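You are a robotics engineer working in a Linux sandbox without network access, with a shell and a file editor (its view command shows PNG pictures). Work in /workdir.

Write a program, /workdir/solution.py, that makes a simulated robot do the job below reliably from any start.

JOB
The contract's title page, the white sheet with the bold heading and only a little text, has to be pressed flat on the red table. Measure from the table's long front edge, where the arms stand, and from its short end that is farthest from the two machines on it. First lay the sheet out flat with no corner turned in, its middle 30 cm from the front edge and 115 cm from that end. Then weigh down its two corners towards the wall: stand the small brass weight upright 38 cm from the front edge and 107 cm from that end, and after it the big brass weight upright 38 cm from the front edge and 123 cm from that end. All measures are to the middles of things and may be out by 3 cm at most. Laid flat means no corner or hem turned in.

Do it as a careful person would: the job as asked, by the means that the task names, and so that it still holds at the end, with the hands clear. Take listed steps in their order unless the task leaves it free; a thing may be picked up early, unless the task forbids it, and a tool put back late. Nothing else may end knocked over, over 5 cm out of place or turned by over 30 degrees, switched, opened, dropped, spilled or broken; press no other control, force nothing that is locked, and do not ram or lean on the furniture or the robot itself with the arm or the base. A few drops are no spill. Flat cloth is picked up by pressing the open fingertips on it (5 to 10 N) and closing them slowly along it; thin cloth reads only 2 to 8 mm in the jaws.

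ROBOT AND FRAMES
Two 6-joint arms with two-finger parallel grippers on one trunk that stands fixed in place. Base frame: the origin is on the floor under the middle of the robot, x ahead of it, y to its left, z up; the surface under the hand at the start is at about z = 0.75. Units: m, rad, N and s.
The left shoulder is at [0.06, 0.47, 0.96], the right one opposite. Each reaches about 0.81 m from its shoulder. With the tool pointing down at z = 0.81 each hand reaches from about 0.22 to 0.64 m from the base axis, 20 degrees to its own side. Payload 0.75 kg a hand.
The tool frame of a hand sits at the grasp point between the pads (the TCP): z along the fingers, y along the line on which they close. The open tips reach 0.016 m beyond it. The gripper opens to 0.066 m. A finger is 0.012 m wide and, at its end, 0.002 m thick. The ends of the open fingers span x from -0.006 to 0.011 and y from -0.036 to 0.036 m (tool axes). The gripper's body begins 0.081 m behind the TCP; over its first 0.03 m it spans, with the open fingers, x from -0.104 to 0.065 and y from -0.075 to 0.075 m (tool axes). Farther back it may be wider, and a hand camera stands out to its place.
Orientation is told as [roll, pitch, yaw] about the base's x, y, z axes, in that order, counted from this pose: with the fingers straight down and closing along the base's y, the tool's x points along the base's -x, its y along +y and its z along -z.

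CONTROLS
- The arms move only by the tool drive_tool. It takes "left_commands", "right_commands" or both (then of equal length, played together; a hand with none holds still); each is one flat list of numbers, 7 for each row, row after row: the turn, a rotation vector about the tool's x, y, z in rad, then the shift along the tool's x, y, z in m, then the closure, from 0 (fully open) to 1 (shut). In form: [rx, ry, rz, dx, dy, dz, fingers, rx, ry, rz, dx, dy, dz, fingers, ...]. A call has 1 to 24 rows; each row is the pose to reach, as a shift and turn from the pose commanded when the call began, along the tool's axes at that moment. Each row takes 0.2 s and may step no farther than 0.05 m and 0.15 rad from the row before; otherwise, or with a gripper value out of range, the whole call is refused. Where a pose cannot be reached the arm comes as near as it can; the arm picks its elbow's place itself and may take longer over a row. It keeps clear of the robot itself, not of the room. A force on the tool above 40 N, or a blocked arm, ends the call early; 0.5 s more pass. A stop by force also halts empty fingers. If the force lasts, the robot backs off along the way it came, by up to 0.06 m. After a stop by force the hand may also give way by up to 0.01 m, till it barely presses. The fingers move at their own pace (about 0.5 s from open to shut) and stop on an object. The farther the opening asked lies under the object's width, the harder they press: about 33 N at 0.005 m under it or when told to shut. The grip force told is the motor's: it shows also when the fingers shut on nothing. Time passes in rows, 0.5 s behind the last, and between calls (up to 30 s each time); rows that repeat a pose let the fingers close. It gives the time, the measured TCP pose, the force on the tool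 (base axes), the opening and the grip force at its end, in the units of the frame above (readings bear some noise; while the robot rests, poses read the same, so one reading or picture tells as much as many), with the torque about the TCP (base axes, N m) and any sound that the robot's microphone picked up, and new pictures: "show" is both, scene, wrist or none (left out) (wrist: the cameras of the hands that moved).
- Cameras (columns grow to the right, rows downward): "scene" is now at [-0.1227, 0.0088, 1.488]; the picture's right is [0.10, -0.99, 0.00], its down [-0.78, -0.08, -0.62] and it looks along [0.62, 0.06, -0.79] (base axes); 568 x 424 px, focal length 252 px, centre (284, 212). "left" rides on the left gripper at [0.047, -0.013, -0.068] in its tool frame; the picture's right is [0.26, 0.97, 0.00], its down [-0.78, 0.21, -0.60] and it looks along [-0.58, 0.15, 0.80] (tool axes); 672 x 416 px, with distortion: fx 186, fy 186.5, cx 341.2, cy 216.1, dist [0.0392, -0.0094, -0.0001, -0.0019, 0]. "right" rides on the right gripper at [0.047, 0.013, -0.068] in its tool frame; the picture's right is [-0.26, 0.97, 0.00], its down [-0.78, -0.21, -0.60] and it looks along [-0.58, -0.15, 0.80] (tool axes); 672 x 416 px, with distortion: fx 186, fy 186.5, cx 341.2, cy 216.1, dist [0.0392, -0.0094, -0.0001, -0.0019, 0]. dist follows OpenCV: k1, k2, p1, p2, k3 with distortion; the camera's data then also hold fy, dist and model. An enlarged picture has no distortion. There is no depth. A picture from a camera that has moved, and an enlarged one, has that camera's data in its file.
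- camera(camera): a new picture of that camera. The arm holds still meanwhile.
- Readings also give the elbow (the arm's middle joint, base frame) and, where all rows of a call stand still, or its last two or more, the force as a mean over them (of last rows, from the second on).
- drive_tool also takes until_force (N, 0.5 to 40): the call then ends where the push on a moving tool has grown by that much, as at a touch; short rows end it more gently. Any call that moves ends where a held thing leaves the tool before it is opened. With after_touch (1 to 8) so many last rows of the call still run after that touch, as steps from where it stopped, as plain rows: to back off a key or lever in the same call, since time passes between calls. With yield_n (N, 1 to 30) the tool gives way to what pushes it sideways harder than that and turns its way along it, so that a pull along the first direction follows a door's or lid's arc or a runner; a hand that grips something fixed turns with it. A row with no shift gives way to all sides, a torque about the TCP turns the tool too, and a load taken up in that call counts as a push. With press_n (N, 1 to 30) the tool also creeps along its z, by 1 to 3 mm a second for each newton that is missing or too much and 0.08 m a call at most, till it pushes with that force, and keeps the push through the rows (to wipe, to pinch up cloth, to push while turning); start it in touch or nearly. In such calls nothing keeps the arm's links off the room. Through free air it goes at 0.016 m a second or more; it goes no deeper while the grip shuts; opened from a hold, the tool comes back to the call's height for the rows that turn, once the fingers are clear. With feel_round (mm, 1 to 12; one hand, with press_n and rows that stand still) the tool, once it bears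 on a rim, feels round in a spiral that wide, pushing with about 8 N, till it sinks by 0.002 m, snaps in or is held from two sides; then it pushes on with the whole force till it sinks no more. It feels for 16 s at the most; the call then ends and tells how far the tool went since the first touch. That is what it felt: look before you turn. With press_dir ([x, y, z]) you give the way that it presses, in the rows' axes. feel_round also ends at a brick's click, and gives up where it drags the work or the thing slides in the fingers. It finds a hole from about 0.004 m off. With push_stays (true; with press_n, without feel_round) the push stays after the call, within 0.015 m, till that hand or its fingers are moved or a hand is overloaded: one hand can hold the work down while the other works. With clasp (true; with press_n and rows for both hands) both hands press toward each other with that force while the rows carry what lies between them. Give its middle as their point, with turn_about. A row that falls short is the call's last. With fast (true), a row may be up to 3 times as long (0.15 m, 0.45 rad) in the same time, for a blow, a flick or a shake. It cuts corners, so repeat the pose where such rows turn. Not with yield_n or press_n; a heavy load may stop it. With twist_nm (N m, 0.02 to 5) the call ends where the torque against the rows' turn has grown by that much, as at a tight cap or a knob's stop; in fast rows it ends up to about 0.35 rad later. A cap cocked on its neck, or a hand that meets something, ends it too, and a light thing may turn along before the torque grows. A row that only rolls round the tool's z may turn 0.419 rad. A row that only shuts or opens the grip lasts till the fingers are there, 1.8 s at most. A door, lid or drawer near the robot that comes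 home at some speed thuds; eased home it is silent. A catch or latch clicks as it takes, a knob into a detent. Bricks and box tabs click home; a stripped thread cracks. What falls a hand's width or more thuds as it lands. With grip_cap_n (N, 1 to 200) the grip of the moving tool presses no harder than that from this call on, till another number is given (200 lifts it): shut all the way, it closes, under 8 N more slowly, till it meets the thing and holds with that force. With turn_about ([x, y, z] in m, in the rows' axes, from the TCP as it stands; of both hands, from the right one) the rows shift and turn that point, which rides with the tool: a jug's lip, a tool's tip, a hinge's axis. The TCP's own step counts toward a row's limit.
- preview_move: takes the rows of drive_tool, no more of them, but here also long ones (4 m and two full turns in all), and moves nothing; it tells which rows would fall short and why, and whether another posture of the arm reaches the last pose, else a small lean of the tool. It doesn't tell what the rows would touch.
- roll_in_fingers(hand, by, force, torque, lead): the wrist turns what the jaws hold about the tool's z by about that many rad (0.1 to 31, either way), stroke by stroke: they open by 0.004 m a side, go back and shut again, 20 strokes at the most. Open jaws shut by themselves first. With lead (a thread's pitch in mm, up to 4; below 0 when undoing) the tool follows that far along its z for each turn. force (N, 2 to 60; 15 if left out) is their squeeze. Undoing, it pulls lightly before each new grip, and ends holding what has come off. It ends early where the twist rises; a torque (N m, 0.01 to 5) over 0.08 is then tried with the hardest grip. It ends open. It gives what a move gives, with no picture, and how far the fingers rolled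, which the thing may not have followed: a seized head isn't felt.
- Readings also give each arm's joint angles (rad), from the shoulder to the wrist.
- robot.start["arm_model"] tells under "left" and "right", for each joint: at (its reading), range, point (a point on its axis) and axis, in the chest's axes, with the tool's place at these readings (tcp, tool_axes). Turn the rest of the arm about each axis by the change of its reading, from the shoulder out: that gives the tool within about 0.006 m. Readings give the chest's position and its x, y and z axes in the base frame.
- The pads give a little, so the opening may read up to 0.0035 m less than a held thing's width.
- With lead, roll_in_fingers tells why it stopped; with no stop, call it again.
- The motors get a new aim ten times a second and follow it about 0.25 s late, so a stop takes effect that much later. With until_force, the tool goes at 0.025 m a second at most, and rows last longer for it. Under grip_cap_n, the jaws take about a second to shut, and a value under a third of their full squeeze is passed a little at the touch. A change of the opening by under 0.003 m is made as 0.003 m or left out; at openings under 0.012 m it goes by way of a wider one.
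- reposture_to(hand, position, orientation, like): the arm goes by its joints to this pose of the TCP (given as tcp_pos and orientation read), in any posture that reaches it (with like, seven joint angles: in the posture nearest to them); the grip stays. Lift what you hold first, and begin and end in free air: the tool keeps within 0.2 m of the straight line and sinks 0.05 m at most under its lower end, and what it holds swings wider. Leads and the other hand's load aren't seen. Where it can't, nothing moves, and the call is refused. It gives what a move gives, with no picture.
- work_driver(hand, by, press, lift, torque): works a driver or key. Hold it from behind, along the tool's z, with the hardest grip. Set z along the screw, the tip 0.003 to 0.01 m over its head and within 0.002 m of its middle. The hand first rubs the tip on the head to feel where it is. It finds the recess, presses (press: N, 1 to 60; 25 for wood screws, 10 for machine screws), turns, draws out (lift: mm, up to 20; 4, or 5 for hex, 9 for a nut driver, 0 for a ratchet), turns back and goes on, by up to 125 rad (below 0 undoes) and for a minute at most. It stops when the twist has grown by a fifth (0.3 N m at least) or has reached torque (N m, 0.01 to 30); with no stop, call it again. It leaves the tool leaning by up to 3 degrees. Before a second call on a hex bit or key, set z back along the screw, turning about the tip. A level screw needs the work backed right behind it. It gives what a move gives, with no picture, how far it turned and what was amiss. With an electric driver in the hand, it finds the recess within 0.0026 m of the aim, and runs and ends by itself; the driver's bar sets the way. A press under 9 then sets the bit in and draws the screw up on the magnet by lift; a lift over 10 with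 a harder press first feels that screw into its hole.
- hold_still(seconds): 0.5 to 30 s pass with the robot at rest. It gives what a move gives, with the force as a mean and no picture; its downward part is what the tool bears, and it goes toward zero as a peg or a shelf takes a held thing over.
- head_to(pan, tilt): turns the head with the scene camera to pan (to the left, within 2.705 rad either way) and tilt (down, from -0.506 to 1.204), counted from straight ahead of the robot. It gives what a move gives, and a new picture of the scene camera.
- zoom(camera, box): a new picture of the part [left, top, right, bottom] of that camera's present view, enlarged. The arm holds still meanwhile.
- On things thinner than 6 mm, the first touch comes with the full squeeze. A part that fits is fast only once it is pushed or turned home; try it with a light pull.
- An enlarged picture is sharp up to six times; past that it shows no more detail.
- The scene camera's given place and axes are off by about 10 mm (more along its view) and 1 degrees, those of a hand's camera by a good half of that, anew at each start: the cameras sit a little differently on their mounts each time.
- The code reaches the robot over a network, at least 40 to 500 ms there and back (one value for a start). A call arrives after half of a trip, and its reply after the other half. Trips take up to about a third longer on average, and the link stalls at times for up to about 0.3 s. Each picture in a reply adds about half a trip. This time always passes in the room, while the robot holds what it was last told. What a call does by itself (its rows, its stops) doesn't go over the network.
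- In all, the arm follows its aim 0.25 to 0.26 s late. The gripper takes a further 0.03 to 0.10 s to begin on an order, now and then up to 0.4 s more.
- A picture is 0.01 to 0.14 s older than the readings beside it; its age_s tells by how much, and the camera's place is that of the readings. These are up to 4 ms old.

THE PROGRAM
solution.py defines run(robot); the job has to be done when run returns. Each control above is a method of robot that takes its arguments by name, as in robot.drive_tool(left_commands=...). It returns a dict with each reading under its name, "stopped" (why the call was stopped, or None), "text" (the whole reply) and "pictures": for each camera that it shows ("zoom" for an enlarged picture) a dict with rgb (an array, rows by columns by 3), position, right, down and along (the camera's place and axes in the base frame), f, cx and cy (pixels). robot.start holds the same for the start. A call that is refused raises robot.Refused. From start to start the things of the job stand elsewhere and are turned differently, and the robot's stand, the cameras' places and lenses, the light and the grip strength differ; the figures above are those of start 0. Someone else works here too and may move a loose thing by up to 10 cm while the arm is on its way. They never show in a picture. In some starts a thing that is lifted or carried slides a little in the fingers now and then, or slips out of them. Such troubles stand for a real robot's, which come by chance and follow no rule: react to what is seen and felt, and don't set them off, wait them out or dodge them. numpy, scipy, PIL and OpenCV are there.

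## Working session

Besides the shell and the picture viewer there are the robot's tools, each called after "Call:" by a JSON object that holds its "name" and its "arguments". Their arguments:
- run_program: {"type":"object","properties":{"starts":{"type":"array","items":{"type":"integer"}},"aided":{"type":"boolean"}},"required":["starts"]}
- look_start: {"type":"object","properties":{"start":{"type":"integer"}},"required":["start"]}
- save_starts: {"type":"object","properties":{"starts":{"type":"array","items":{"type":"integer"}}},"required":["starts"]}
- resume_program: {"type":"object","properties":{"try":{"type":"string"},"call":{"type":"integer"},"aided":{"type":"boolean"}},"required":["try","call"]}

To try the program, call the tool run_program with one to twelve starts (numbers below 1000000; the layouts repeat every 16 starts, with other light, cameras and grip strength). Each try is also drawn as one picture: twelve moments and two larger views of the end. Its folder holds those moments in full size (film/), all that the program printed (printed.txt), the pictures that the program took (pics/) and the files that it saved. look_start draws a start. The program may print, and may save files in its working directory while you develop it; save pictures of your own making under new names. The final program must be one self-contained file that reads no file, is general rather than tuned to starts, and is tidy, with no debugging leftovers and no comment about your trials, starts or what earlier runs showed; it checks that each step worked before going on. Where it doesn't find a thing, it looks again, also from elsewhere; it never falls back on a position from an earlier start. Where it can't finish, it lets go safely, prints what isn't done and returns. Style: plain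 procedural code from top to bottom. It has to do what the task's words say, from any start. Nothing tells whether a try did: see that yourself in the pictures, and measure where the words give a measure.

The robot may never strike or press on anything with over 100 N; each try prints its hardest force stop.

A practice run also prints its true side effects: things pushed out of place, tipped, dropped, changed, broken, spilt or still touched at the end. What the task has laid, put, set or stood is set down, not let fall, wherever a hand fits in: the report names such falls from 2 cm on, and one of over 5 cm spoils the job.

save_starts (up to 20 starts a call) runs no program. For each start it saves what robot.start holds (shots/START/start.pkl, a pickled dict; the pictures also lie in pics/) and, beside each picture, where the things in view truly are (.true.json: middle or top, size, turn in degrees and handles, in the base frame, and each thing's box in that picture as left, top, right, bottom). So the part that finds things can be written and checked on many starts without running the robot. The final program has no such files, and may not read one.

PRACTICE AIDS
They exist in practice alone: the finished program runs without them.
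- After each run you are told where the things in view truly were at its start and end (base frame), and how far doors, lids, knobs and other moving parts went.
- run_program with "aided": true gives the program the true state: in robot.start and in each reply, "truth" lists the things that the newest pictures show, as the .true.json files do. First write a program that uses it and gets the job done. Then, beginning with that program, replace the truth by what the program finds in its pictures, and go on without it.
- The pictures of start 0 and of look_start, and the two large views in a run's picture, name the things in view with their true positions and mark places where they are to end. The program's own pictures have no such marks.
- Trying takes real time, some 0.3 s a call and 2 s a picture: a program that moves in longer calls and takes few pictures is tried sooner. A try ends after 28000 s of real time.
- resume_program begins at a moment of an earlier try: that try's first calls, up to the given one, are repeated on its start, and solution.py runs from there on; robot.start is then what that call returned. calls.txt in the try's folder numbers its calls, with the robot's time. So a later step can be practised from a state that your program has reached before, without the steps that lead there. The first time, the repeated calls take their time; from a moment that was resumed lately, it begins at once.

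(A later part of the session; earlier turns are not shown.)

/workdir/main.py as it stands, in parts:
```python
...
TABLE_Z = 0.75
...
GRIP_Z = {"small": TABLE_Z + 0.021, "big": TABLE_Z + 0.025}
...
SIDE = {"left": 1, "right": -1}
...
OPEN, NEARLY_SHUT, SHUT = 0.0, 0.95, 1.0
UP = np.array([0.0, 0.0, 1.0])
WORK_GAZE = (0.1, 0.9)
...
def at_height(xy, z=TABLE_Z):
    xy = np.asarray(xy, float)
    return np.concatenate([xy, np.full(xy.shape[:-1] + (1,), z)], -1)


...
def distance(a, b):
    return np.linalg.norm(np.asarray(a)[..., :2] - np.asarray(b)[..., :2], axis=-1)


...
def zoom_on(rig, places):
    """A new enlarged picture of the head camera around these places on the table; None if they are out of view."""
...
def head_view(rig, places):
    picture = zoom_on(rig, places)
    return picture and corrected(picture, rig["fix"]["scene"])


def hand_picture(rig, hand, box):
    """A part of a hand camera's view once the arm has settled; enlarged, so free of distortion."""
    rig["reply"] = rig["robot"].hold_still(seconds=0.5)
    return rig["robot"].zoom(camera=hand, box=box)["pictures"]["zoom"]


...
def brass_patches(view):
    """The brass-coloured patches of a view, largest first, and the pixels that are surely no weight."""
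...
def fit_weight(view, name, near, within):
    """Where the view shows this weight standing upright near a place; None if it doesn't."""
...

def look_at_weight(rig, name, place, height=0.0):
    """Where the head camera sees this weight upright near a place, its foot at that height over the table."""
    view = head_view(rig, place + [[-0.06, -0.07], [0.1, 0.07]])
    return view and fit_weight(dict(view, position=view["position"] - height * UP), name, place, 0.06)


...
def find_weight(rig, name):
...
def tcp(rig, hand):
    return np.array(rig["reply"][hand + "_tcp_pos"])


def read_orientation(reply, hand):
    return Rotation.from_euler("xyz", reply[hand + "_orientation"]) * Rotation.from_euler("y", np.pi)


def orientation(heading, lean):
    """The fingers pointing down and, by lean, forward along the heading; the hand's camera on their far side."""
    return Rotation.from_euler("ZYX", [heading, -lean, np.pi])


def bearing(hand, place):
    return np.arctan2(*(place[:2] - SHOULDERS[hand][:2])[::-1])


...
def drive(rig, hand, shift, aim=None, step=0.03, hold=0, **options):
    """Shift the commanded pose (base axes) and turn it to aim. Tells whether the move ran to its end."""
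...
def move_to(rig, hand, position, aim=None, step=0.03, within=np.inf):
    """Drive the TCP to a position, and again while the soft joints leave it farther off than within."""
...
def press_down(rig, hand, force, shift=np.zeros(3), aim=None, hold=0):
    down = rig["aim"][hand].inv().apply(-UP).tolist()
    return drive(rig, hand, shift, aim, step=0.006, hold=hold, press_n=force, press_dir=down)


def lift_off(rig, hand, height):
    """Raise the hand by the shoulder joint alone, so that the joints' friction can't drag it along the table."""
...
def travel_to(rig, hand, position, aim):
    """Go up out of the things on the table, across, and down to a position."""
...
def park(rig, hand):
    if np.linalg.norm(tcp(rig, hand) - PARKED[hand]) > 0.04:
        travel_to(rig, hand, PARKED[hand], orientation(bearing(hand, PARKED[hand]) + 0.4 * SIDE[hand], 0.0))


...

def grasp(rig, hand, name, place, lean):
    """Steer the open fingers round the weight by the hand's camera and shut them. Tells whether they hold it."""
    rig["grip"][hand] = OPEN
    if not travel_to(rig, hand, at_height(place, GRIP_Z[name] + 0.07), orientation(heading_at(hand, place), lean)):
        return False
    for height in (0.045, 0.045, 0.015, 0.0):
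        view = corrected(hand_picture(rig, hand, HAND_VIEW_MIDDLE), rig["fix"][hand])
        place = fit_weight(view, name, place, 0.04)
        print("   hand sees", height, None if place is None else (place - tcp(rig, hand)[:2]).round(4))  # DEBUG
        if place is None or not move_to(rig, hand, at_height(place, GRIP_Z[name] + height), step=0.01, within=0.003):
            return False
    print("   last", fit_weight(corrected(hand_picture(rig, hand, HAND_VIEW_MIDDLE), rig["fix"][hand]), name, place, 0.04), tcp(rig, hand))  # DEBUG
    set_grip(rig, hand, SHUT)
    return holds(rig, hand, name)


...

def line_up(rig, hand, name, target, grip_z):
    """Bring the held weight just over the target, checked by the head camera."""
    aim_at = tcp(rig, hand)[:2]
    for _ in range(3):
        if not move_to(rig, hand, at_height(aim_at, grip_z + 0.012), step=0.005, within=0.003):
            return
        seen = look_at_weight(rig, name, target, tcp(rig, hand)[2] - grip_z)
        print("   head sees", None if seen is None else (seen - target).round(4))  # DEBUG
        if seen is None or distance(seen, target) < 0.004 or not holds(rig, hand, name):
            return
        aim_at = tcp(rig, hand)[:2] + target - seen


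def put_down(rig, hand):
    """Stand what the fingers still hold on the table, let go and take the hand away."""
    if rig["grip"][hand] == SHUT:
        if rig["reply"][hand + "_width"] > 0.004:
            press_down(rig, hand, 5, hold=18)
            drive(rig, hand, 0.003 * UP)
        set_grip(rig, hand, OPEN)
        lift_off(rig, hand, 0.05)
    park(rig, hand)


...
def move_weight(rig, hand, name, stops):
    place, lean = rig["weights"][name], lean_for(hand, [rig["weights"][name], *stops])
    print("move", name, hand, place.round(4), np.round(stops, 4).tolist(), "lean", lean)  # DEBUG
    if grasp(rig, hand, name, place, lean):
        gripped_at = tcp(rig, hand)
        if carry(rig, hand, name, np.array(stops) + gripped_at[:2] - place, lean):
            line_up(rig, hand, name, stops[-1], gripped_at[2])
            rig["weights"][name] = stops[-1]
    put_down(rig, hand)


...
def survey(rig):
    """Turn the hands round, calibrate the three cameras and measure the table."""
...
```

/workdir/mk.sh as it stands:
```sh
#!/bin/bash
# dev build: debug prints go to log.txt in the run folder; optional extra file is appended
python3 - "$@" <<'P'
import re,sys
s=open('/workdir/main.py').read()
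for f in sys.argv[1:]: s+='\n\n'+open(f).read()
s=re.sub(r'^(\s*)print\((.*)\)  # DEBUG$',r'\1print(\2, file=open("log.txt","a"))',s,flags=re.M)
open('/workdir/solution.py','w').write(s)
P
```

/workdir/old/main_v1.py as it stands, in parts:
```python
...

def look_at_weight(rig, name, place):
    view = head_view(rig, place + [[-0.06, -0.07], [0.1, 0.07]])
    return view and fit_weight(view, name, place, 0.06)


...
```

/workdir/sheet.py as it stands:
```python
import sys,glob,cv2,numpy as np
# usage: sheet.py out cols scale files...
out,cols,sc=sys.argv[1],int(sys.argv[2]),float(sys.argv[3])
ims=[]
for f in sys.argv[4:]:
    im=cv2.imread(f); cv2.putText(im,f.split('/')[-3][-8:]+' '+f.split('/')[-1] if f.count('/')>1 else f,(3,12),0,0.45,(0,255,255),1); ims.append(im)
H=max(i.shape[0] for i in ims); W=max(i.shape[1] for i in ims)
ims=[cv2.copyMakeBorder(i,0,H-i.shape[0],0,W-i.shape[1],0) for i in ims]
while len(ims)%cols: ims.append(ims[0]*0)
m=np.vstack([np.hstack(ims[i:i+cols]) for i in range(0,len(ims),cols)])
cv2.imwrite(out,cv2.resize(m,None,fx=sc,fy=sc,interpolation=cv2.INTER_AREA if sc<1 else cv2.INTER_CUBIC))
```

```bash
cd /workdir; grep -v '^      ' runs/015_start0/log.txt | grep -v -e '   fit ' -e '   ink' -e support | sed 's/np.float64//g' | cut -c1-150; echo ======; grep -v '^      ' runs/015_start2/log.txt | grep -v -e '   fit ' -e '   ink' -e support -e 'hand sees' -e '   last'| sed 's/np.float64//g' | cut -c1-130 | head -70
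```

```text
   hand calibration left [-0.0008  0.0008 -0.0002  0.002   0.002   0.0047] 0.9
   hand calibration right [ 0.0008 -0.001   0.0018 -0.0018 -0.0019  0.0029] 0.7
   calibration 5 [-0.0102 -0.0033  0.0035  0.0027  0.0013  0.008   0.3599  0.3403  0.4886] 0.00025
table [1.894e-01 1.319e+00 2.000e-04]
sheet [0.3599 0.3403 0.4885] goal [4.897e-01 1.691e-01 2.000e-04] error 0.3013
   gaps {'small': (0.047362477419205615), 'big': (0.41776819669883636)}
   reading error [-0.0025  0.0033  0.001 ] [ 0.067 -0.051  0.079  0.008  0.005  0.001] [ 0 19 30 13]
   sheet under hand [0.36160235 0.33973765 0.48037512] spot [ 0.041 -0.018] target [0.48  0.209 0.   ]
sheet [0.4711 0.1849 0.583 ] goal [4.897e-01 1.691e-01 2.000e-04] error 0.1289
   gaps {'small': (0.047964387664478705), 'big': (0.3029325805280404)}
   reading error [-0.0001  0.0064  0.0007] [ 0.06  -0.029  0.092  0.007  0.008  0.003] [ 0 20 18 13]
   sheet under hand [0.47302367 0.18353683 0.58355591] spot [-0.036  0.07 ] target [0.48  0.209 0.   ]
sheet [0.4878 0.2119 0.0334] goal [4.897e-01 1.691e-01 2.000e-04] error 0.048
   gaps {'small': (0.046978294708205234), 'big': (0.4177484294307955)}
   reading error [0.001  0.0076 0.001 ] [ 0.07  -0.063  0.052  0.012  0.006  0.002] [ 0 17 30 15]
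   sheet under hand [0.49007646 0.2101043  0.03238499] spot [ 0.009 -0.035] target [0.49  0.169 0.   ]
sheet [ 0.4926  0.1635 -0.0795] goal [4.897e-01 1.691e-01 2.000e-04] error 0.0208
   gaps {'small': (0.046989009780221316), 'big': (0.417744320741148)}
   reading error [0.0006 0.0071 0.0008] [ 0.072 -0.063  0.054  0.012  0.006  0.002] [ 0 19 24 17]
   sheet under hand [ 0.49432685  0.16223001 -0.08691976] spot [0.005 0.039] target [0.48  0.209 0.   ]
sheet [ 0.4769  0.2066 -0.0111] goal [4.897e-01 1.691e-01 2.000e-04] error 0.0416
   gaps {'small': (0.043035821711534986), 'big': (0.4177612314650969)}
   reading error [-0.0015  0.0105  0.0055] [ 0.041 -0.074  0.06   0.016 -0.001  0.004] [ 0 12 30 18]
   sheet under hand [ 0.47846276  0.20549483 -0.01336292] spot [ 0.009 -0.034] target [0.49  0.169 0.   ]
sheet [ 0.4931  0.1664 -0.1123] goal [4.897e-01 1.691e-01 2.000e-04] error 0.0246
   gaps {'small': (0.04755816319764798), 'big': (0.41774654016633284)}
   reading error [0.0006 0.0069 0.001 ] [ 0.072 -0.062  0.053  0.011  0.006  0.002] [ 0 17 25 17]
   sheet under hand [ 0.49500711  0.16506329 -0.11604189] spot [0.011 0.042] target [0.48  0.209 0.   ]
sheet [ 0.4746  0.2032 -0.0707] goal [4.897e-01 1.691e-01 2.000e-04] error 0.0501
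   gaps {'small': (0.04334051136725006), 'big': (0.41774386487881454)}
   reading error [-0.0742  0.019   0.0043] [-0.151 -0.127  0.092  0.023 -0.075 -0.04 ] [ 0  6 30 23]
   sheet under hand [ 0.47633266  0.20142701 -0.06323889] spot [-0.002 -0.04 ] target [0.49  0.169 0.   ]
sheet [0.4881 0.1667 0.0477] goal [4.897e-01 1.691e-01 2.000e-04] error 0.0115
small at [0.2717 0.0568] error [-0.2979 -0.1923]
move small left [0.2717 0.0568] [[0.4496, 0.2491], [0.5696, 0.2491]] lean 0.0
   hand sees 0.045 [-0.0067  0.0154]
   hand sees 0.045 [0.004  0.0013]
   hand sees 0.015 [ 0.0011 -0.0019]
   hand sees 0.0 [0.0038 0.0004]
   last [0.27656284 0.06888756] [0.2754 0.0706 0.7712]
   head sees [0.0004 0.0053]
   head sees [0.0011 0.0017]
small at [0.5791 0.2516] error [0.0095 0.0025]
big at [ 0.2748 -0.3737] error [-0.2949 -0.4628]
move big right [ 0.2748 -0.3737] [[0.3597, -0.021]] lean 0.0
   hand sees 0.045 [-0.0069 -0.0037]
   hand sees 0.045 [ 0.     -0.0023]
   hand sees 0.015 [ 0.0005 -0.0009]
   hand sees 0.0 [-0.0008 -0.0009]
   last [ 0.27147103 -0.37560469] [ 0.2716 -0.3757  0.7754]
   head sees [-0.006   0.0014]
   head sees [0.001  0.0017]
big at [ 0.3679 -0.0174] error [-0.2018 -0.1065]
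move big left [ 0.3679 -0.0174] [[0.4497, 0.0891], [0.5697, 0.0891]] lean 0.36
   hand sees 0.045 [0.0035 0.0124]
   hand sees 0.045 [0.0027 0.0007]
   hand sees 0.015 [ 0.0005 -0.0021]
   hand sees 0.0 [0.0019 0.0004]
   last [ 0.37870965 -0.00260321] [ 0.3765 -0.0038  0.7761]
   !! stopped in row 4 (left hand): the held thing left the tool; the commanded pose is now the measured one []
big at [0.4199 0.0512] error [-0.1498 -0.0379]
move big left [0.4199 0.0512] [[0.4497, 0.0891], [0.5697, 0.0891]] lean 0.36
   hand sees 0.045 [0.0028 0.0169]
   hand sees 0.045 [ 0.0052 -0.0018]
   hand sees 0.015 [-0.0019 -0.0007]
   hand sees 0.0 [0.0032 0.0018]
   last [0.42888579 0.06638062] [0.425  0.0658 0.7745]
   head sees None
big at [0.5752 0.0872] error [ 0.0055 -0.0018]
final sheet [0.486  0.1692 0.0219]
final small [0.5787 0.2527] -0.02353509562323046
final big [0.5753 0.0873] -0.021160475988057384
======
   hand calibration left [ 0.001   0.0013 -0.0085 -0.0009 -0.0001  0.0006] 0.9
   hand calibration right [-0.0004 -0.0037  0.0083 -0.0039  0.0041 -0.0106] 2.1
   calibration 5 [-1.240e-02  2.000e-04 -2.600e-03 -4.300e-03  8.100e-03  1.400e-02
  4.098e-01  3.387e-01  4.885e-01] 0.00031
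table [ 2.391e-01  1.319e+00 -1.000e-04]
sheet [0.4098 0.3387 0.4881] goal [ 5.39e-01  1.69e-01 -1.00e-04] error 0.2998
   gaps {'small': (0.04355081774239079), 'big': (0.22283949212986157)}
   reading error [-0.003   0.0009  0.0017] [ 0.015 -0.044 -0.026  0.006 -0.001  0.   ] [ 0 15 30 18]
   sheet under hand [0.41183588 0.33759549 0.4976071 ] spot [ 0.041 -0.017] target [ 0.529  0.209 -0.   ]
sheet [0.5252 0.1824 0.5819] goal [ 5.39e-01  1.69e-01 -1.00e-04] error 0.1235
   gaps {'small': (0.0673866135983902), 'big': (0.22281835901218885)}
   reading error [-0.0024 -0.0004  0.0014] [ 0.033 -0.029 -0.026  0.004  0.    -0.   ] [ 0 17 19 15]
   sheet under hand [0.52663878 0.1814229  0.58363916] spot [-0.049  0.061] target [ 0.529  0.209 -0.   ]
sheet [0.5362 0.2206 0.1177] goal [ 5.39e-01  1.69e-01 -1.00e-04] error 0.0703
   gaps {'small': (0.06819196491201927), 'big': (0.22285486134072305)}
   reading error [-0.0012  0.0025  0.0016] [ 0.004 -0.04  -0.035  0.006 -0.001  0.001] [ 0 13 30 22]
   sheet under hand [0.53864336 0.21914043 0.12625179] spot [ 0.023 -0.035] target [ 0.539  0.169 -0.   ]
sheet [0.5359 0.1614 0.0454] goal [ 5.39e-01  1.69e-01 -1.00e-04] error 0.0164
   gaps {'small': (0.06915473366645043), 'big': (0.20299473522303355)}
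   reading error [-0.0025  0.0008  0.0016] [ 0.004 -0.04  -0.039  0.004 -0.003 -0.   ] [ 0 19 19 14]
   sheet under hand [0.53747254 0.16050867 0.04561164] spot [-0.037  0.054] target [ 0.539  0.169 -0.   ]
sheet [0.5437 0.1722 0.0021] goal [ 5.39e-01  1.69e-01 -1.00e-04] error 0.0061
small at [0.3003 0.1104] error [-0.3187 -0.1386]
move small left [0.3003 0.1104] [[0.499, 0.249], [0.619, 0.249]] lean 0.18
   head sees [-0.0066  0.0037]
   head sees [0.0014 0.0011]
small at [0.6249 0.2483] error [ 0.0059 -0.0007]
big at [ 0.2745 -0.1784] error [-0.3445 -0.2674]
move big right [ 0.2745 -0.1784] [[0.409, -0.001]] lean 0.08
   head sees [-0.0102  0.001 ]
   head sees [ 0.0015 -0.0008]
big at [0.422  0.0006] error [-0.1969 -0.0883]
move big left [0.422  0.0006] [[0.499, 0.089], [0.619, 0.089]] lean 0.6
   !! stopped in row 5 (left hand): the held thing left the tool; the commanded pose is now the measured one []
big at [0.4971 0.0854] error [-0.1219 -0.0036]
move big left [0.4971 0.0854] [[0.619, 0.089]] lean 0.6
big at [0.4843 0.0826] error [-0.1347 -0.0063]
move big left [0.4843 0.0826] [[0.499, 0.089], [0.619, 0.089]] lean 0.6
   head sees None
   !! None ["left hand out of reach, approached as far as the arm can: row 1 (row 1: the arm can't take that pose from this postur
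big at [0.6081 0.0889] error [-0.0109 -0.0001]
final sheet [0.5639 0.1622 0.2031]
final small [0.6261 0.2494] -0.032127315371642526
final big [0.6081 0.0889] -0.024238635011479548
sheet [0.5639 0.1622 0.2031] goal [ 5.39e-01  1.69e-01 -1.00e-04] error 0.0601
   gaps {'small': (-0.06342623420972202), 'big': (-0.04491452746466912)}
move small left [0.6261 0.2504] [[0.309, 0.199]] lean 0.2
   head sees None
sheet [0.5631 0.1641 0.2244] goal [ 5.39e-01  1.69e-01 -1.00e-04] error 0.0622
   gaps {'small': (0.052654055463529456), 'big': (-0.045043445644124255)}
move big left [0.6082 0.089 ] [[0.409, -0.041]] lean 0.56
   !! stopped in row 2 (left hand): the force on the tool passed its limit at 40 N (the readings are from after the stop); the com
sheet [0.5634 0.1634 0.2268] goal [ 5.39e-01  1.69e-01 -1.00e-04] error 0.0633
   gaps {'small': (0.052647633240668665), 'big': (-0.04112351315794112)}
move big left [0.6077 0.0851] [[0.389, -0.021]] lean 0.56
   !! stopped in row 4 (left hand): the force on the tool passed its limit at 40 N (the readings are from after the stop); the com
sheet [0.5635 0.1634 0.2271] goal [ 5.39e-01  1.69e-01 -1.00e-04] error 0.0634
   gaps {'small': (0.052651532349123994), 'big': (-0.04070355335397033)}
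move big left [0.6097 0.0847] [[0.389, -0.021]] lean 0.58
   !! blocked
sheet [0.5635 0.1634 0.2271] goal [ 5.39e-01  1.69e-01 -1.00e-04] error 0.0634
   gaps {'small': (0.052646668438728464), 'big': (-0.04069196292133136)}
move big left [0.6097 0.0847] [[0.389, -0.021]] lean 0.58
   !! stopped in row 3 (left hand): the force on the tool passed its limit at 40 N (the readings are from after the stop); the com
sheet [0.5634 0.1635 0.2268] goal [ 5.39e-01  1.69e-01 -1.00e-04] error 0.0633
   gaps {'small': (0.0526360143314709), 'big': (-0.039189380082024744)}
move big left [0.6095 0.0832] [[0.389, -0.021]] lean 0.58
   !! stopped in row 3 (left hand): the force on the tool passed its limit at 40 N (the readings are from after the stop); the com
sheet [0.5646 0.1618 0.2303] goal [ 5.39e-01  1.69e-01 -1.00e-04] error 0.0658
   gaps {'small': (0.052621675785565244), 'big': (-0.03591373024012609)}
```

```bash
cd /workdir && f=runs/015_start2/log.txt; a=$(grep -n 'move big left' $f | head -1 | cut -d: -f1); b=$(grep -n 'final sheet' $f | head -1| cut -d: -f1); sed -n "${a},${b}p" $f | grep -v '   fit ' | sed 's/  */ /g; s/, / /g' | cut -c1-135 | awk 'NR>14' | head -90; echo =====; f=runs/015_start0/log.txt; a=$(grep -n 'sheet under hand' $f | head -1 | cut -d: -f1); sed -n "$((a-3)),$((a+8))p" $f | sed 's/  */ /g; s/, / /g'
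```

```text
 left 264.9 [ 0. 0.001 -0.014] [0.4204 0.0079 0.7751] [-0.016 0.606 2.518] [-1.5 0.4 5.8] 0.066 
 last [0.42119359 0.00895723] [0.4204 0.0081 0.7747]
 left 267.9 [0. 0. 0.] [0.4213 0.0078 0.7749] [-0.01 0.608 2.52] [-5.3 7.0 5.7] 0.0394 
 left 269.9 [ 0.005 -0.007 0.03 ] [0.4209 0.0081 0.7752] [-0.008 0.608 2.52] [5.0 -7.6 -12.8] 0.0394 
 left 271.3 [ 0. -0. 0.022] [0.4194 0.0099 0.7898] [-0.012 0.592 2.522] [2.8 -6.7 -15.2] 0.0394 
 left 272.8 [0.04 0.042 0.007] [0.4562 0.0519 0.7968] [-0.039 0.542 2.616] [0.1 -0.6 -15.6] 0.0394 
 left 275.1 [0.042 0.044 0. ] [0.5013 0.0909 0.8097] [-0.024 0.564 2.721] [-0.5 1.3 0.1] 0.0158 
 !! stopped in row 5 (left hand): the held thing left the tool; the commanded pose is now the measured one []
 left 279.6 [0. 0. 0.] [0.5059 0.0886 0.8089] [-0.023 0.592 2.721] [-1.9 2.7 10.1] 0.0158 5
 left 280.4 [0. 0. 0.003] [0.5059 0.0886 0.8089] [-0.021 0.59 2.721] [-2.2 3.6 6.6] 0.0158 
 left 283.1 [0. 0. 0.] [0.5061 0.0887 0.8091] [-0.026 0.591 2.717] [-0.4 2.1 0.7] 0.0658 
 left 285.6 [ 0.008 -0.008 0.05 ] [0.5065 0.0858 0.8309] [0.002 0.62 2.736] [6.8 -5.8 -8.2] 0.0658 
 left 287.6 [-0.068 0.03 0.099] [0.4428 0.113 0.9362] [0.007 0.635 2.744] [10.2 -11.4 -3.9] 0.0658 
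 left 290.5 [0.097 0.427 0.024] [0.536 0.535 0.9695] [0.021 -0.002 -2.602] [-16.6 -1.9 -3.7] 0.0658 
big at [0.4971 0.0854] error [-0.1219 -0.0036]
move big left [0.4971 0.0854] [[0.619 0.089]] lean 0.6
 left 293.9 [-0.092 -0.426 -0.039] [0.4435 0.1195 0.9343] [0.003 0.604 2.728] [-9.2 9.1 1.0] 0.0658 
 left 295.8 [ 0.054 -0.034 -0.089] [0.4971 0.0814 0.8461] [-0.002 0.606 2.719] [-10.4 9.5 4.2] 0.0658 
 hand sees 0.045 [-0.0013 0.0096]
 left 298.3 [-0.001 0.01 -0.026] [0.4995 0.087 0.8246] [0.003 0.62 2.719] [2.7 -2.0 5.7] 0.0658 
 left 299.2 [-0.003 0.003 -0.005] [0.4966 0.0908 0.8184] [0.002 0.616 2.719] [1.9 -3.6 4.2] 0.0658 
 hand sees 0.045 [-0.0001 -0.0001]
 left 301.6 [-0. -0. 0.003] [0.4959 0.0916 0.817] [0.003 0.614 2.721] [-2.1 -0.4 1.3] 0.0658 
 left 302.4 [ 0. -0. 0.003] [0.4952 0.0919 0.8164] [0.002 0.607 2.719] [-0.9 1.6 -0.5] 0.0658 
 left 303.3 [ 0.001 -0. 0.004] [0.4943 0.0931 0.8155] [-0.003 0.599 2.716] [-6.3 6.2 -2.2] 0.0658 
 left 304.1 [ 0.002 -0.002 0.005] [0.495 0.0932 0.8171] [-0.005 0.592 2.714] [-5.8 4.8 -3.8] 0.0658 
 hand sees 0.015 [ 0.0005 -0.0016]
 left 306.7 [ 0. -0.002 -0.027] [0.4983 0.0916 0.8012] [-0.002 0.608 2.719] [-7.9 9.6 4.8] 0.0658 
 left 307.7 [-0.003 -0. -0.011] [0.4986 0.0906 0.7933] [0.0 0.614 2.723] [-0.7 2.1 5.8] 0.0658 
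 left 308.6 [-0.003 0.001 -0.003] [0.498 0.0891 0.7904] [0.003 0.62 2.726] [2.4 -1.1 5.0] 0.0658 
 left 309.4 [-0.002 0.002 -0. ] [0.4944 0.0928 0.785] [-0.002 0.611 2.721] [5.2 -4.4 2.1] 0.0658 
 hand sees 0.0 [0.0017 0.0002]
 left 311.6 [ 0.002 0. -0.009] [0.4936 0.0932 0.7779] [-0.002 0.609 2.719] [-8.1 7.5 6.8] 0.0658 
 left 312.5 [ 0.002 -0. -0.003] [0.4944 0.0922 0.7735] [-0.004 0.607 2.716] [-8.8 8.8 6.8] 0.0658 
 last [0.49641189 0.09390335] [0.4949 0.0919 0.7738]
 left 315.5 [0. 0. 0.] [0.4958 0.0918 0.7734] [0.0 0.609 2.723] [-5.6 7.9 4.6] 0.0394 
 left 317.3 [ 0.006 -0.006 0.03 ] [0.4955 0.0923 0.7738] [0.007 0.605 2.726] [9.5 -11.8 -15.6] 0.0394 
 left 319.3 [ 0. -0. 0.022] [0.4983 0.0898 0.8071] [0.011 0.625 2.726] [-0.8 1.7 0.7] 0.0149 
 left 320.5 [-0.003 0.002 -0.012] [0.4999 0.0892 0.8074] [0.017 0.644 2.735] [3.4 -3.3 -0.2] 0.0149 
 left 321.8 [-0.004 0.003 -0.012] [0.5007 0.0876 0.8072] [0.025 0.672 2.732] [9.5 -9.7 2.9] 0.0145 
 left 323.1 [-0.005 0.004 -0.012] [0.5005 0.0878 0.8069] [0.035 0.695 2.737] [9.8 -10.2 8.0] 0.0145 
 left 327.5 [0. 0. 0.] [0.5004 0.0879 0.8071] [0.037 0.698 2.738] [5.0 -4.6 8.0] 0.0145 5
 left 328.4 [0. 0. 0.003] [0.4998 0.0878 0.807] [0.037 0.695 2.735] [7.8 -6.9 6.0] 0.0145 
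 left 330.4 [0. 0. 0.] [0.5 0.0882 0.8075] [0.035 0.697 2.735] [-0.1 1.5 1.1] 0.066 
 left 333.0 [ 0.008 -0.008 0.05 ] [0.4976 0.0891 0.8246] [0.056 0.712 2.759] [10.8 -11.2 -8.1] 0.066 
 left 335.3 [-0.084 0.044 0.105] [0.4151 0.1298 0.9356] [0.059 0.724 2.761] [9.9 -10.6 -4.9] 0.066 
 left 338.2 [0.125 0.41 0.024] [0.5368 0.5376 0.9667] [0.019 -0.004 -2.601] [-18.2 -3.0 -3.8] 0.066 
big at [0.4843 0.0826] error [-0.1347 -0.0063]
move big left [0.4843 0.0826] [[0.499 0.089] [0.619 0.089]] lean 0.6
 left 341.5 [-0.105 -0.43 -0.037] [0.4345 0.1143 0.9346] [0.002 0.602 2.709] [-7.8 9.6 2.1] 0.066 
 left 343.3 [ 0.05 -0.032 -0.09 ] [0.481 0.0799 0.8439] [-0.004 0.604 2.7] [-9.6 9.8 4.6] 0.066 
 hand sees 0.045 [0.0011 0.0085]
 left 345.9 [ 0.001 0.008 -0.024] [0.4864 0.0842 0.8252] [0.003 0.616 2.703] [1.6 -3.3 5.8] 0.066 
 left 346.7 [-0.003 0.004 -0.005] [0.4837 0.0878 0.819] [0.003 0.616 2.707] [1.3 -3.2 4.6] 0.066 
 hand sees 0.045 [-0. 0.0011]
 left 348.9 [-0. 0.001 0.002] [0.4819 0.0893 0.8165] [0.002 0.611 2.703] [0.3 -3.0 2.0] 0.066 
 left 349.8 [ 0.001 -0. 0.004] [0.4809 0.09 0.8158] [0.0 0.604 2.7] [-3.6 3.2 -0.8] 0.066 
 left 350.6 [ 0.002 -0.001 0.004] [0.4821 0.0916 0.8162] [-0.004 0.595 2.698] [-5.7 6.5 -2.3] 0.066 
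 left 351.5 [ 0.001 -0.002 0.004] [0.4829 0.0912 0.8177] [-0.004 0.592 2.7] [-5.4 5.5 -3.4] 0.066 
 hand sees 0.015 [-0.0006 -0.0021]
 left 354.1 [-0.001 -0.002 -0.029] [0.4854 0.0884 0.8011] [-0.002 0.606 2.707] [-7.5 7.8 4.9] 0.066 
 left 355.1 [-0.003 0. -0.011] [0.4851 0.0864 0.7917] [0.0 0.613 2.706] [-3.3 4.1 4.7] 0.066 
 left 356.0 [-0.002 0.002 -0.002] [0.4838 0.0876 0.79] [0.002 0.615 2.709] [3.3 -3.0 3.8] 0.066 
 hand sees 0.0 [-0.0004 0.003 ]
 left 358.4 [-0. 0.003 -0.015] [0.4821 0.0887 0.7778] [0.002 0.618 2.705] [2.0 -3.5 5.0] 0.066 
 left 359.3 [ 0.001 0.002 -0.003] [0.4829 0.0907 0.7749] [0.002 0.618 2.703] [1.6 -2.5 5.1] 0.066 
 last [0.48322581 0.09118644] [0.4828 0.091 0.7745]
 left 362.3 [0. 0. 0.] [0.4837 0.0913 0.7741] [0.004 0.618 2.702] [0.2 -1.1 3.9] 0.0394 
 left 364.3 [ 0.006 -0.006 0.03 ] [0.4832 0.0926 0.7746] [0.009 0.616 2.71] [10.7 -13.0 -12.7] 0.0394 
 left 366.3 [ 0.001 -0.001 0.022] [0.4833 0.0914 0.7976] [0.007 0.623 2.711] [4.4 -3.2 -5.2] 0.0391 
 left 367.3 [ 0.015 0.006 -0.001] [0.4988 0.0938 0.8137] [-0.001 0.594 2.733] [-11.2 12.8 -0.6] 0.0391 
 left 368.6 [ 0.04 0.004 -0.018] [0.5389 0.0958 0.798] [0.002 0.595 2.782] [-13.6 12.2 0.4] 0.0391 
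 left 369.9 [ 0.04 0.002 -0.002] [0.5775 0.0958 0.7983] [0.003 0.599 2.815] [-17.4 12.1 2.3] 0.0391 
 left 371.2 [ 0.041 0.002 -0.002] [0.6194 0.0975 0.7984] [0.005 0.602 2.85] [-16.0 11.5 3.9] 0.0391 
 left 372.5 [ 0. 0. -0.012] [0.6242 0.097 0.7975] [0.016 0.62 2.864] [-15.1 11.1 9.7] 0.0393 
 left 373.7 [-0.005 0.001 -0.011] [0.6298 0.0969 0.7972] [0.023 0.651 2.869] [18.7 -11.5 10.9] 0.0391 
 left 375.1 [-0.01 0.001 -0.011] [0.6225 0.0973 0.7902] [0.021 0.66 2.868] [17.8 -10.2 11.8] 0.0387 
 left 376.2 [-0.003 0. -0.004] [0.6201 0.0962 0.7901] [0.021 0.667 2.862] [17.7 -10.8 13.4] 0.0385 
 head sees None
 left 380.8 [0. 0. 0.] [0.6127 0.0953 0.7899] [0.021 0.647 2.862] [3.2 -2.6 10.4] 0.0385 5
 left 381.7 [0. 0. 0.003] [0.6122 0.0956 0.7901] [0.021 0.646 2.862] [11.8 -9.8 8.4] 0.0385 
 left 383.6 [0. 0. 0.] [0.6128 0.0965 0.7906] [0.014 0.649 2.863] [5.0 -3.0 -1.2] 0.0655 
 !! None ["left hand out of reach approached as far as the arm can: row 1 (row 1: the arm can't take that pose from this posture; short
 left 386.0 [ 0.009 -0.007 0.05 ] [0.6072 0.0968 0.7963] [0.043 0.686 2.881] [7.5 -6.9 -7.9] 0.0655 
 left 388.6 [-0.111 0.038 0.134] [0.5028 0.1331 0.942] [0.049 0.709 2.882] [12.9 -10.6 -3.9] 0.0655 
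 left 391.4 [0.037 0.407 0.018] [0.5385 0.5383 0.9699] [0.024 0.0 -2.602] [-16.2 -3.1 -3.9] 0.0655 
big at [0.6081 0.0889] error [-0.0109 -0.0001]
 ink 0.67 0.066
 ink 0.23 0.125
final sheet [0.5639 0.1622 0.2031]
=====
 left 70.5 [-0.004 0.005 -0.068] [0.4033 0.3431 0.782] [0.008 0.014 -2.899] [2.8 -1.2 5.8] 0.0035 
 left 71.5 [-0.001 0.004 -0.001] [0.4013 0.3472 0.7795] [0.009 0.014 -2.895] [3.0 -1.9 5.1] 0.0035 
 left 75.9 [0. 0. 0.] [0.4035 0.3462 0.7668] [0.019 0.019 -2.897] [-1.8 -1.5 12.1] 0.0035 7
 sheet under hand [0.36160235 0.33973765 0.48037512] spot [ 0.041 -0.018] target [0.48 0.209 0. ]
 left 78.7 [ 0.029 -0.026 0. ] [0.4313 0.3248 0.767] [0.012 0.021 -2.981] [-11.6 6.4 12.9] 0.0035 7
 left 81.1 [ 0.028 -0.033 -0. ] [0.4594 0.2934 0.767] [0.005 0.017 -3.088] [-11.4 7.9 12.3] 0.0035 7
 left 83.3 [ 0.023 -0.032 -0. ] [0.4833 0.2622 0.7668] [0.005 0.021 3.101] [-14.1 8.6 11.8] 0.0037 7
 left 85.6 [ 0.019 -0.034 0. ] [0.5038 0.2288 0.7671] [0.003 0.021 3.009] [-13.6 10.5 12.0] 0.0035 7
 left 87.8 [ 0.016 -0.035 -0. ] [0.5199 0.1939 0.7667] [0.0 0.026 2.908] [-15.1 10.7 12.1] 0.0037 7
 left 90.9 [ 0.016 -0.009 0.061] [0.5244 0.1862 0.7948] [0.017 0.071 2.903] [17.5 -10.2 -6.1] 0.004 
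 left 93.1 [-0.013 0.008 0.135] [0.5144 0.1922 0.9288] [0.017 0.073 2.904] [2.2 -0.3 -8.4] 0.004 
 left 95.8 [0.026 0.348 0.031] [0.5402 0.534 0.9829] [0.016 0.0 -2.602] [-18.5 -2.8 -5.4] 0.004 
```

```bash
cd /workdir
grep -n -E " 31[2-9]\.[0-9] s| 26[5-9]\.[0-9] s" runs/015_start2/calls.txt | cut -c1-100
cat > exp2.py <<'E'
import pickle
def run(robot):
    rig = {"robot": robot, "reply": robot.start, "gaze": WORK_GAZE, "wide": None, "weights":{},
           "aim": {hand: read_orientation(robot.start, hand) for hand in SIDE},
           "grip": {hand: SHUT for hand in SIDE},
           "fix": {camera: np.zeros(6) for camera in ("scene", "left", "right")}}
    rig["wide"]=robot.camera(camera="scene")["pictures"]["scene"]
    def snap():
        hand_picture(rig,"left",[130,60,550,400]); r=rig["reply"]
        zoom_on(rig,tcp(rig,"left")[:2]+np.array([[-0.05,-0.07],[0.1,0.07]]))
        print(r["time_s"],r["left_tcp_pos"],r["left_width"],r["left_gripper_force"],r["left_force"],r["left_moment"])
    snap()
    lift_off(rig,"left",0.03); snap()
    for k in range(3):
        drive(rig,"left",0.008*UP,step=0.004); snap()
    robot.hold_still(seconds=8); snap()
E
./mk.sh exp2.py
```

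```text
204:204 266.0 s hold_still
205:205 266.1 s zoom
206:206 267.9 s drive_tool
207:207 269.9 s drive_tool
241:241 312.5 s drive_tool
242:242 313.6 s hold_still
243:243 313.8 s zoom
244:244 315.5 s drive_tool
245:245 317.3 s drive_tool
246:246 319.3 s drive_tool
```

Call:
{"name": "resume_program", "arguments": {"try": "runs/015_start2", "call": 244}}

```text
start 2: the program ran to its end; ended at 339 s after 24 calls; force stops 0; side effects: weight is still touched; picture: runs/016_start2/film.png
truly, at the start (base frame, m): title contract sheet middle [0.41, 0.34, 0.75], its own corners [[0.59, 0.317, 0.75], [0.492, 0.502, 0.75], [0.23, 0.363, 0.75], [0.328, 0.178, 0.75]], 100% lying open; hundred gram weight middle [0.299, 0.111, 0.767], turned 88.0 degrees; half kilo weight middle [0.274, -0.178, 0.779], turned 77.0 degrees; plain toilet roll middle [0.6, -0.04, 0.799], turned -150.0 degrees; plain toilet roll middle [0.59, -0.16, 0.799], turned 0.0 degrees; plain toilet roll middle [0.72, -0.045, 0.799], turned -80.0 degrees; plain toilet roll middle [0.71, -0.17, 0.799], turned 70.0 degrees
truly, at the end (base frame, m): title contract sheet middle [0.544, 0.173, 0.75], its own corners [[0.693, 0.069, 0.75], [0.693, 0.279, 0.75], [0.396, 0.278, 0.75], [0.396, 0.068, 0.75]], 100% lying open; hundred gram weight middle [0.625, 0.249, 0.767], turned 80.0 degrees; half kilo weight middle [0.498, 0.085, 0.783], turned 127.0 degrees; plain toilet roll middle [0.6, -0.04, 0.799], turned -150.0 degrees; plain toilet roll middle [0.72, -0.045, 0.799], turned -80.0 degrees; plain toilet roll middle [0.59, -0.16, 0.799], turned 0.0 degrees; roll wrapper crank middle [0.646, -0.575, 0.923], turned to 0.0 degrees (shut 0.0, open 360.0); plain toilet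 roll middle [0.71, -0.17, 0.799], turned 70.0 degrees; wrapped toilet roll middle [0.85, 0.1, 0.799], turned -90.0 degrees; plain toilet roll middle [0.85, -0.04, 0.799], turned -10.0 degrees; wrapped toilet roll middle [0.85, 0.22, 0.799], turned -65.0 degrees; roll wrapper turntable middle [0.69, -0.39, 0.807], turned to 0.0 degrees (shut 0.0, open 360.0); banded twin pack middle [0.63, -0.725, 0.799], turned 0.0 degrees; plain toilet roll middle [0.84, -0.16, 0.799], turned 140.0 degrees; wrapped toilet roll middle [0.85, 0.34, 0.799], turned -40.0 degrees
truly, parts that move: roll wrapper turntable turns from 0 (shut) to 360 (open) degrees: 0 at the start, 0 to 0 on the way, 0 at the end; roll wrapper crank turns from 0 (shut) to 360 (open) degrees: 0 at the start, 0 to 0 on the way, 0 at the end
316.8 [0.4961, 0.0918, 0.7733] 0.0394 28.0 [-4.8, 6.3, 3.3] [-0.36, 0.03, -0.09]
320.2 [0.4961, 0.0921, 0.774] 0.0394 27.9 [11.6, -12.1, -16.1] [-0.15, -0.09, -0.1]
323.0 [0.496, 0.0919, 0.7819] 0.0394 27.9 [8.6, -8.1, -15.1] [-0.3, -0.15, -0.22]
325.5 [0.4979, 0.0904, 0.7974] 0.0394 27.8 [2.7, -4.2, -4.6] [-0.06, -0.09, -0.1]
328.1 [0.4964, 0.0919, 0.7978] 0.0394 27.9 [3.7, -2.4, -7.3] [-0.32, -0.16, -0.21]
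338.2 [0.4974, 0.0912, 0.8011] 0.0394 28.0 [3.7, -4.0, -11.1] [-0.16, -0.07, -0.08]
```

```bash
cd /workdir && P=runs/016_start2/pics; ls $P | grep zoom.png | tr '\n' ' '; python3 sheet.py pics/a.png 4 0.55 $(ls $P/*zoom.png | tail -12)
```

```text
284_zoom.png 285_zoom.png 288_zoom.png 289_zoom.png 292_zoom.png 293_zoom.png 296_zoom.png 297_zoom.png 300_zoom.png 301_zoom.png 305_zoom.png 306_zoom.png 
```

View /workdir/pics/a.png

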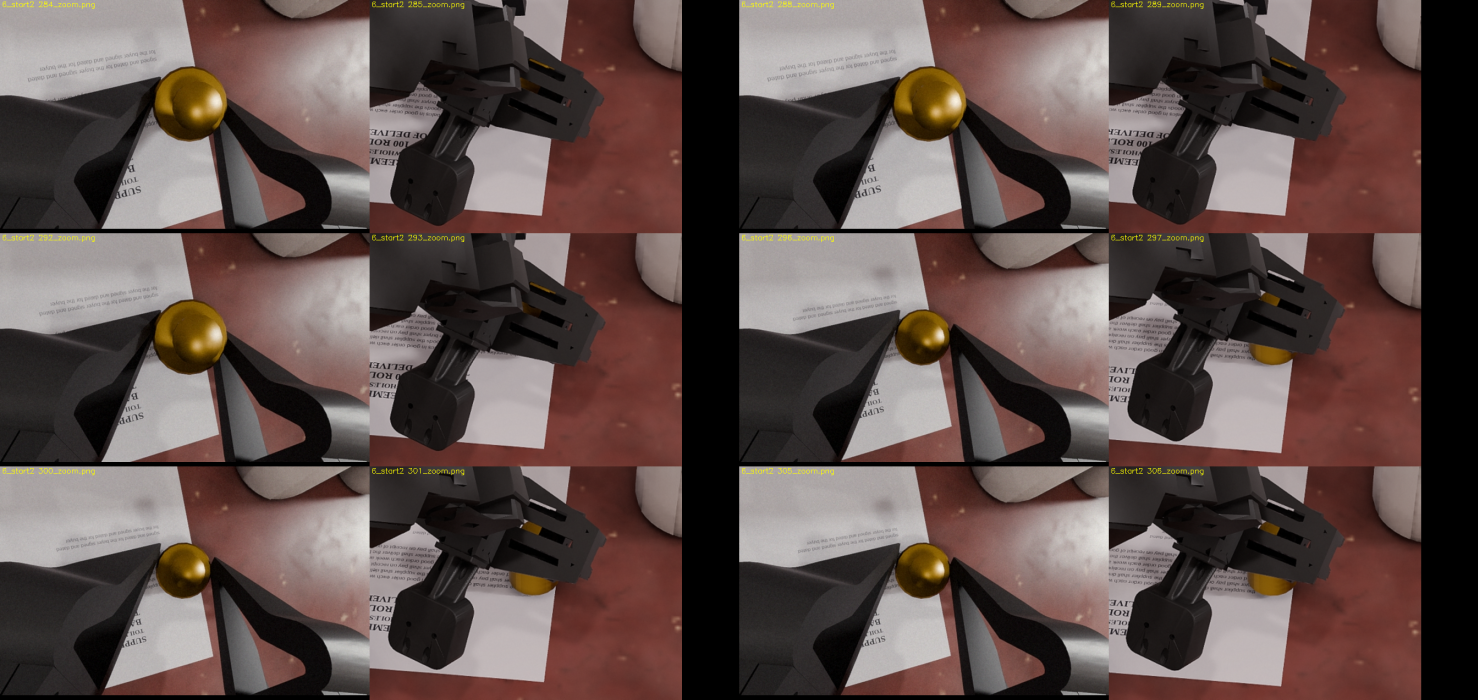

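```bash
cd /workdir
f=runs/015_start2/log.txt; for n in $(grep -n 'force on the tool' $f | cut -d: -f1 | sed -n '1p;2p;6p'); do sed -n "$((n-6)),$((n))p" $f | grep -v '   fit ' | sed 's/  */ /g; s/, / /g' | cut -c1-125; echo; done; grep -h 'out of reach' $f | head -1 | cut -c1-420
```

```text
 left 470.7 [0. 0. 0.] [0.608 0.0952 0.7731] [0.009 0.569 2.84] [-17.4 15.3 5.5] 0.0398 
 left 472.5 [ 0.006 -0.005 0.03 ] [0.6081 0.0948 0.7733] [0.012 0.571 2.84] [14.7 -10.6 -7.5] 0.0398 
 left 474.0 [-0. 0. 0.022] [0.6034 0.098 0.7743] [0.004 0.539 2.839] [19.2 -13.8 -17.2] 0.0398 
 left 475.4 [ 0.005 -0.003 0.021] [0.6052 0.0962 0.7872] [-0.004 0.524 2.833] [7.1 -5.7 -18.3] 0.0398 
 left 476.4 [ 0.003 -0.001 0.008] [0.6086 0.0936 0.798] [-0.002 0.529 2.834] [4.6 -4.0 -16.5] 0.0398 
 left 477.4 [-0.05 -0.031 -0.003] [0.602 0.094 0.7891] [-0.007 0.511 2.826] [-19.1 15.0 -1.8] 0.0394 
 !! stopped in row 2 (left hand): the force on the tool passed its limit at 40 N (the readings are from after the stop); the 

 left 512.7 [ 0. 0.002 -0.016] [0.6072 0.0908 0.7725] [0.007 0.583 2.833] [-4.9 2.4 5.2] 0.066 
 last [0.60859425 0.09233084] [0.6073 0.0908 0.7722]
 left 515.7 [0. 0. 0.] [0.6081 0.0915 0.7722] [0.005 0.583 2.831] [-12.9 10.3 4.8] 0.0394 
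 left 517.6 [ 0.006 -0.005 0.03 ] [0.6081 0.0916 0.7724] [0.007 0.588 2.829] [22.2 -18.0 -9.1] 0.0394 
 left 519.3 [ 0. -0. 0.022] [0.603 0.0952 0.7726] [-0.001 0.56 2.829] [2.1 -1.2 -0.8] 0.0394 
 !! stopped in row 4 (left hand): the force on the tool passed its limit at 40 N (the readings are from after the stop); the 

 last [0.60863158 0.08756364] [0.6073 0.0852 0.7745]
 left 711.8 [0. 0. 0.] [0.6086 0.0856 0.774] [0.007 0.599 2.824] [7.7 -6.3 3.3] 0.0394 
 left 713.7 [ 0.006 -0.005 0.03 ] [0.6077 0.0857 0.7742] [0.009 0.594 2.829] [19.4 -14.7 -9.5] 0.0394 
 left 715.1 [ 0.001 -0. 0.022] [0.6033 0.0881 0.7748] [-0.002 0.564 2.821] [18.1 -14.2 -17.3] 0.0394 
 left 716.5 [ 0.005 -0.003 0.021] [0.6064 0.0857 0.791] [-0.005 0.551 2.817] [5.3 -4.9 -18.5] 0.0394 
 left 717.6 [-0.042 -0.02 0.005] [0.5995 0.0862 0.7831] [-0.015 0.533 2.81] [-18.0 15.4 -1.2] 0.0394 
 !! stopped in row 2 (left hand): the force on the tool passed its limit at 40 N (the readings are from after the stop); the 

   !! None ["left hand out of reach, approached as far as the arm can: row 1 (row 1: the arm can't take that pose from this posture; short by 0.0 m and 0.052 rad)"]
```

```bash
cd /workdir
python3 - <<'P'
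s=open('main.py').read()
a=s.index('def line_up'); b=s.index('def put_down')
s=s[:a]+s[b:]
s=s.replace('''            line_up(rig, hand, name, stops[-1], gripped_at[2])
''','''            move_to(rig, hand, at_height(tcp(rig, hand)[:2], gripped_at[2] + 0.012), step=0.005)
''')
s=s.replace('''def look_at_weight(rig, name, place, height=0.0):
    """Where the head camera sees this weight upright near a place, its foot at that height over the table."""
    view = head_view(rig, place + [[-0.06, -0.07], [0.1, 0.07]])
    return view and fit_weight(dict(view, position=view["position"] - height * UP), name, place, 0.06)
''','''def look_at_weight(rig, name, place):
    view = head_view(rig, place + [[-0.06, -0.07], [0.1, 0.07]])
    return view and fit_weight(view, name, place, 0.06)
''')
s=s.replace('''def grasp(rig''','''def outline_in_fingers(rig, hand):
    """The pixels that the weight between the fingers covers in the hand's camera."""
    picture = rig["robot"].camera(camera=hand)["pictures"][hand]
    middle = {"rgb": picture["rgb"][120:320, 260:420]}
    outline = np.zeros(middle["rgb"].shape[:2], np.uint8)
    for patch in brass_patches(middle)[0][:1]:
        cv2.fillConvexPoly(outline, cv2.convexHull(np.int32(np.argwhere(patch)[:, ::-1])), 1)
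    return outline > 0


def grasp(rig''')
open('main.py','w').write(s)
P
cat > exp3.py <<'E'
def run(robot):
    rig = {"robot": robot, "reply": robot.start, "gaze": None, "wide": None, "table": None, "weights": {},
           "aim": {hand: read_orientation(robot.start, hand) for hand in SIDE},
           "grip": {hand: OPEN for hand in SIDE},
           "fix": {camera: np.zeros(6) for camera in ("scene", "left", "right")}}
    survey(rig)
    spot=np.array([0.38,0.03])
    for k in range(5):
        place=find_weight(rig,"big")
        if distance(place,spot)<0.03: break
        move_weight(rig,"right","big",[spot])
    out=open("stats.txt","a")
    print("right tries",k,file=out)
    for k,(lean,dz) in enumerate([(0.1,0),(0.6,0),(0.6,-0.006)]*3):
        place=find_weight(rig,"big")
        GRIP_Z["big"]=TABLE_Z+0.025+dz
        if not grasp(rig,"left","big",place,lean):
            print(lean,"no grasp",file=out); put_down(rig,"left"); continue
        ref=outline_in_fingers(rig,"left"); p0=tcp(rig,"left"); res=[]
        def chk():
            o=outline_in_fingers(rig,"left"); v=(o&ref).sum()/max((o|ref).sum(),1)
            res.append((round(float(tcp(rig,"left")[2]-p0[2]),3),round(float(v),2),rig["reply"]["left_width"])); return v>0.7
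        lift_off(rig,"left",0.03)
        for d in ([0,0,0.025],[0.03,0.03,0.025],[0,0.05,0.025],[*(spot-place),0.025]):
            move_to(rig,"left",p0+d,step=0.012)
            if not chk(): break
        print(lean,dz,rig["reply"]["left_gripper_force"],"SLIP" if res[-1][1]<=0.7 else "ok",res,file=out); out.flush()
        put_down(rig,"left")
    for lean in (0.7,0.85):
        tip=np.array([0.60,0.22]); aim=orientation(bearing("left",tip)+0.3,lean)
        rig["grip"]["left"]=OPEN
        travel_to(rig,"left",at_height(tip,0.82),aim)
        press_down(rig,"left",5,hold=22); r=rig["reply"]
        print("touch",lean,r["left_tcp_pos"],r["left_orientation"],r["left_force"],r["left_joint angles"],file=out)
        lift_off(rig,"left",0.06)
    park(rig,"left"); out.close()
E
./mk.sh exp3.py; python3 -c "
import pickle
s=pickle.load(open('shots/0/start.pkl','rb'));print([k for k in s if 'joint' in k]);print([j['range'] for j in s['arm_model']['left']['joints']] if 'joints' in s['arm_model']['left'] else s['arm_model']['left'].keys())"
```

```text
['left_joint angles', 'right_joint angles']
dict_keys(['at', 'range', 'point', 'axis', 'slides', 'tcp', 'tool_axes'])
```

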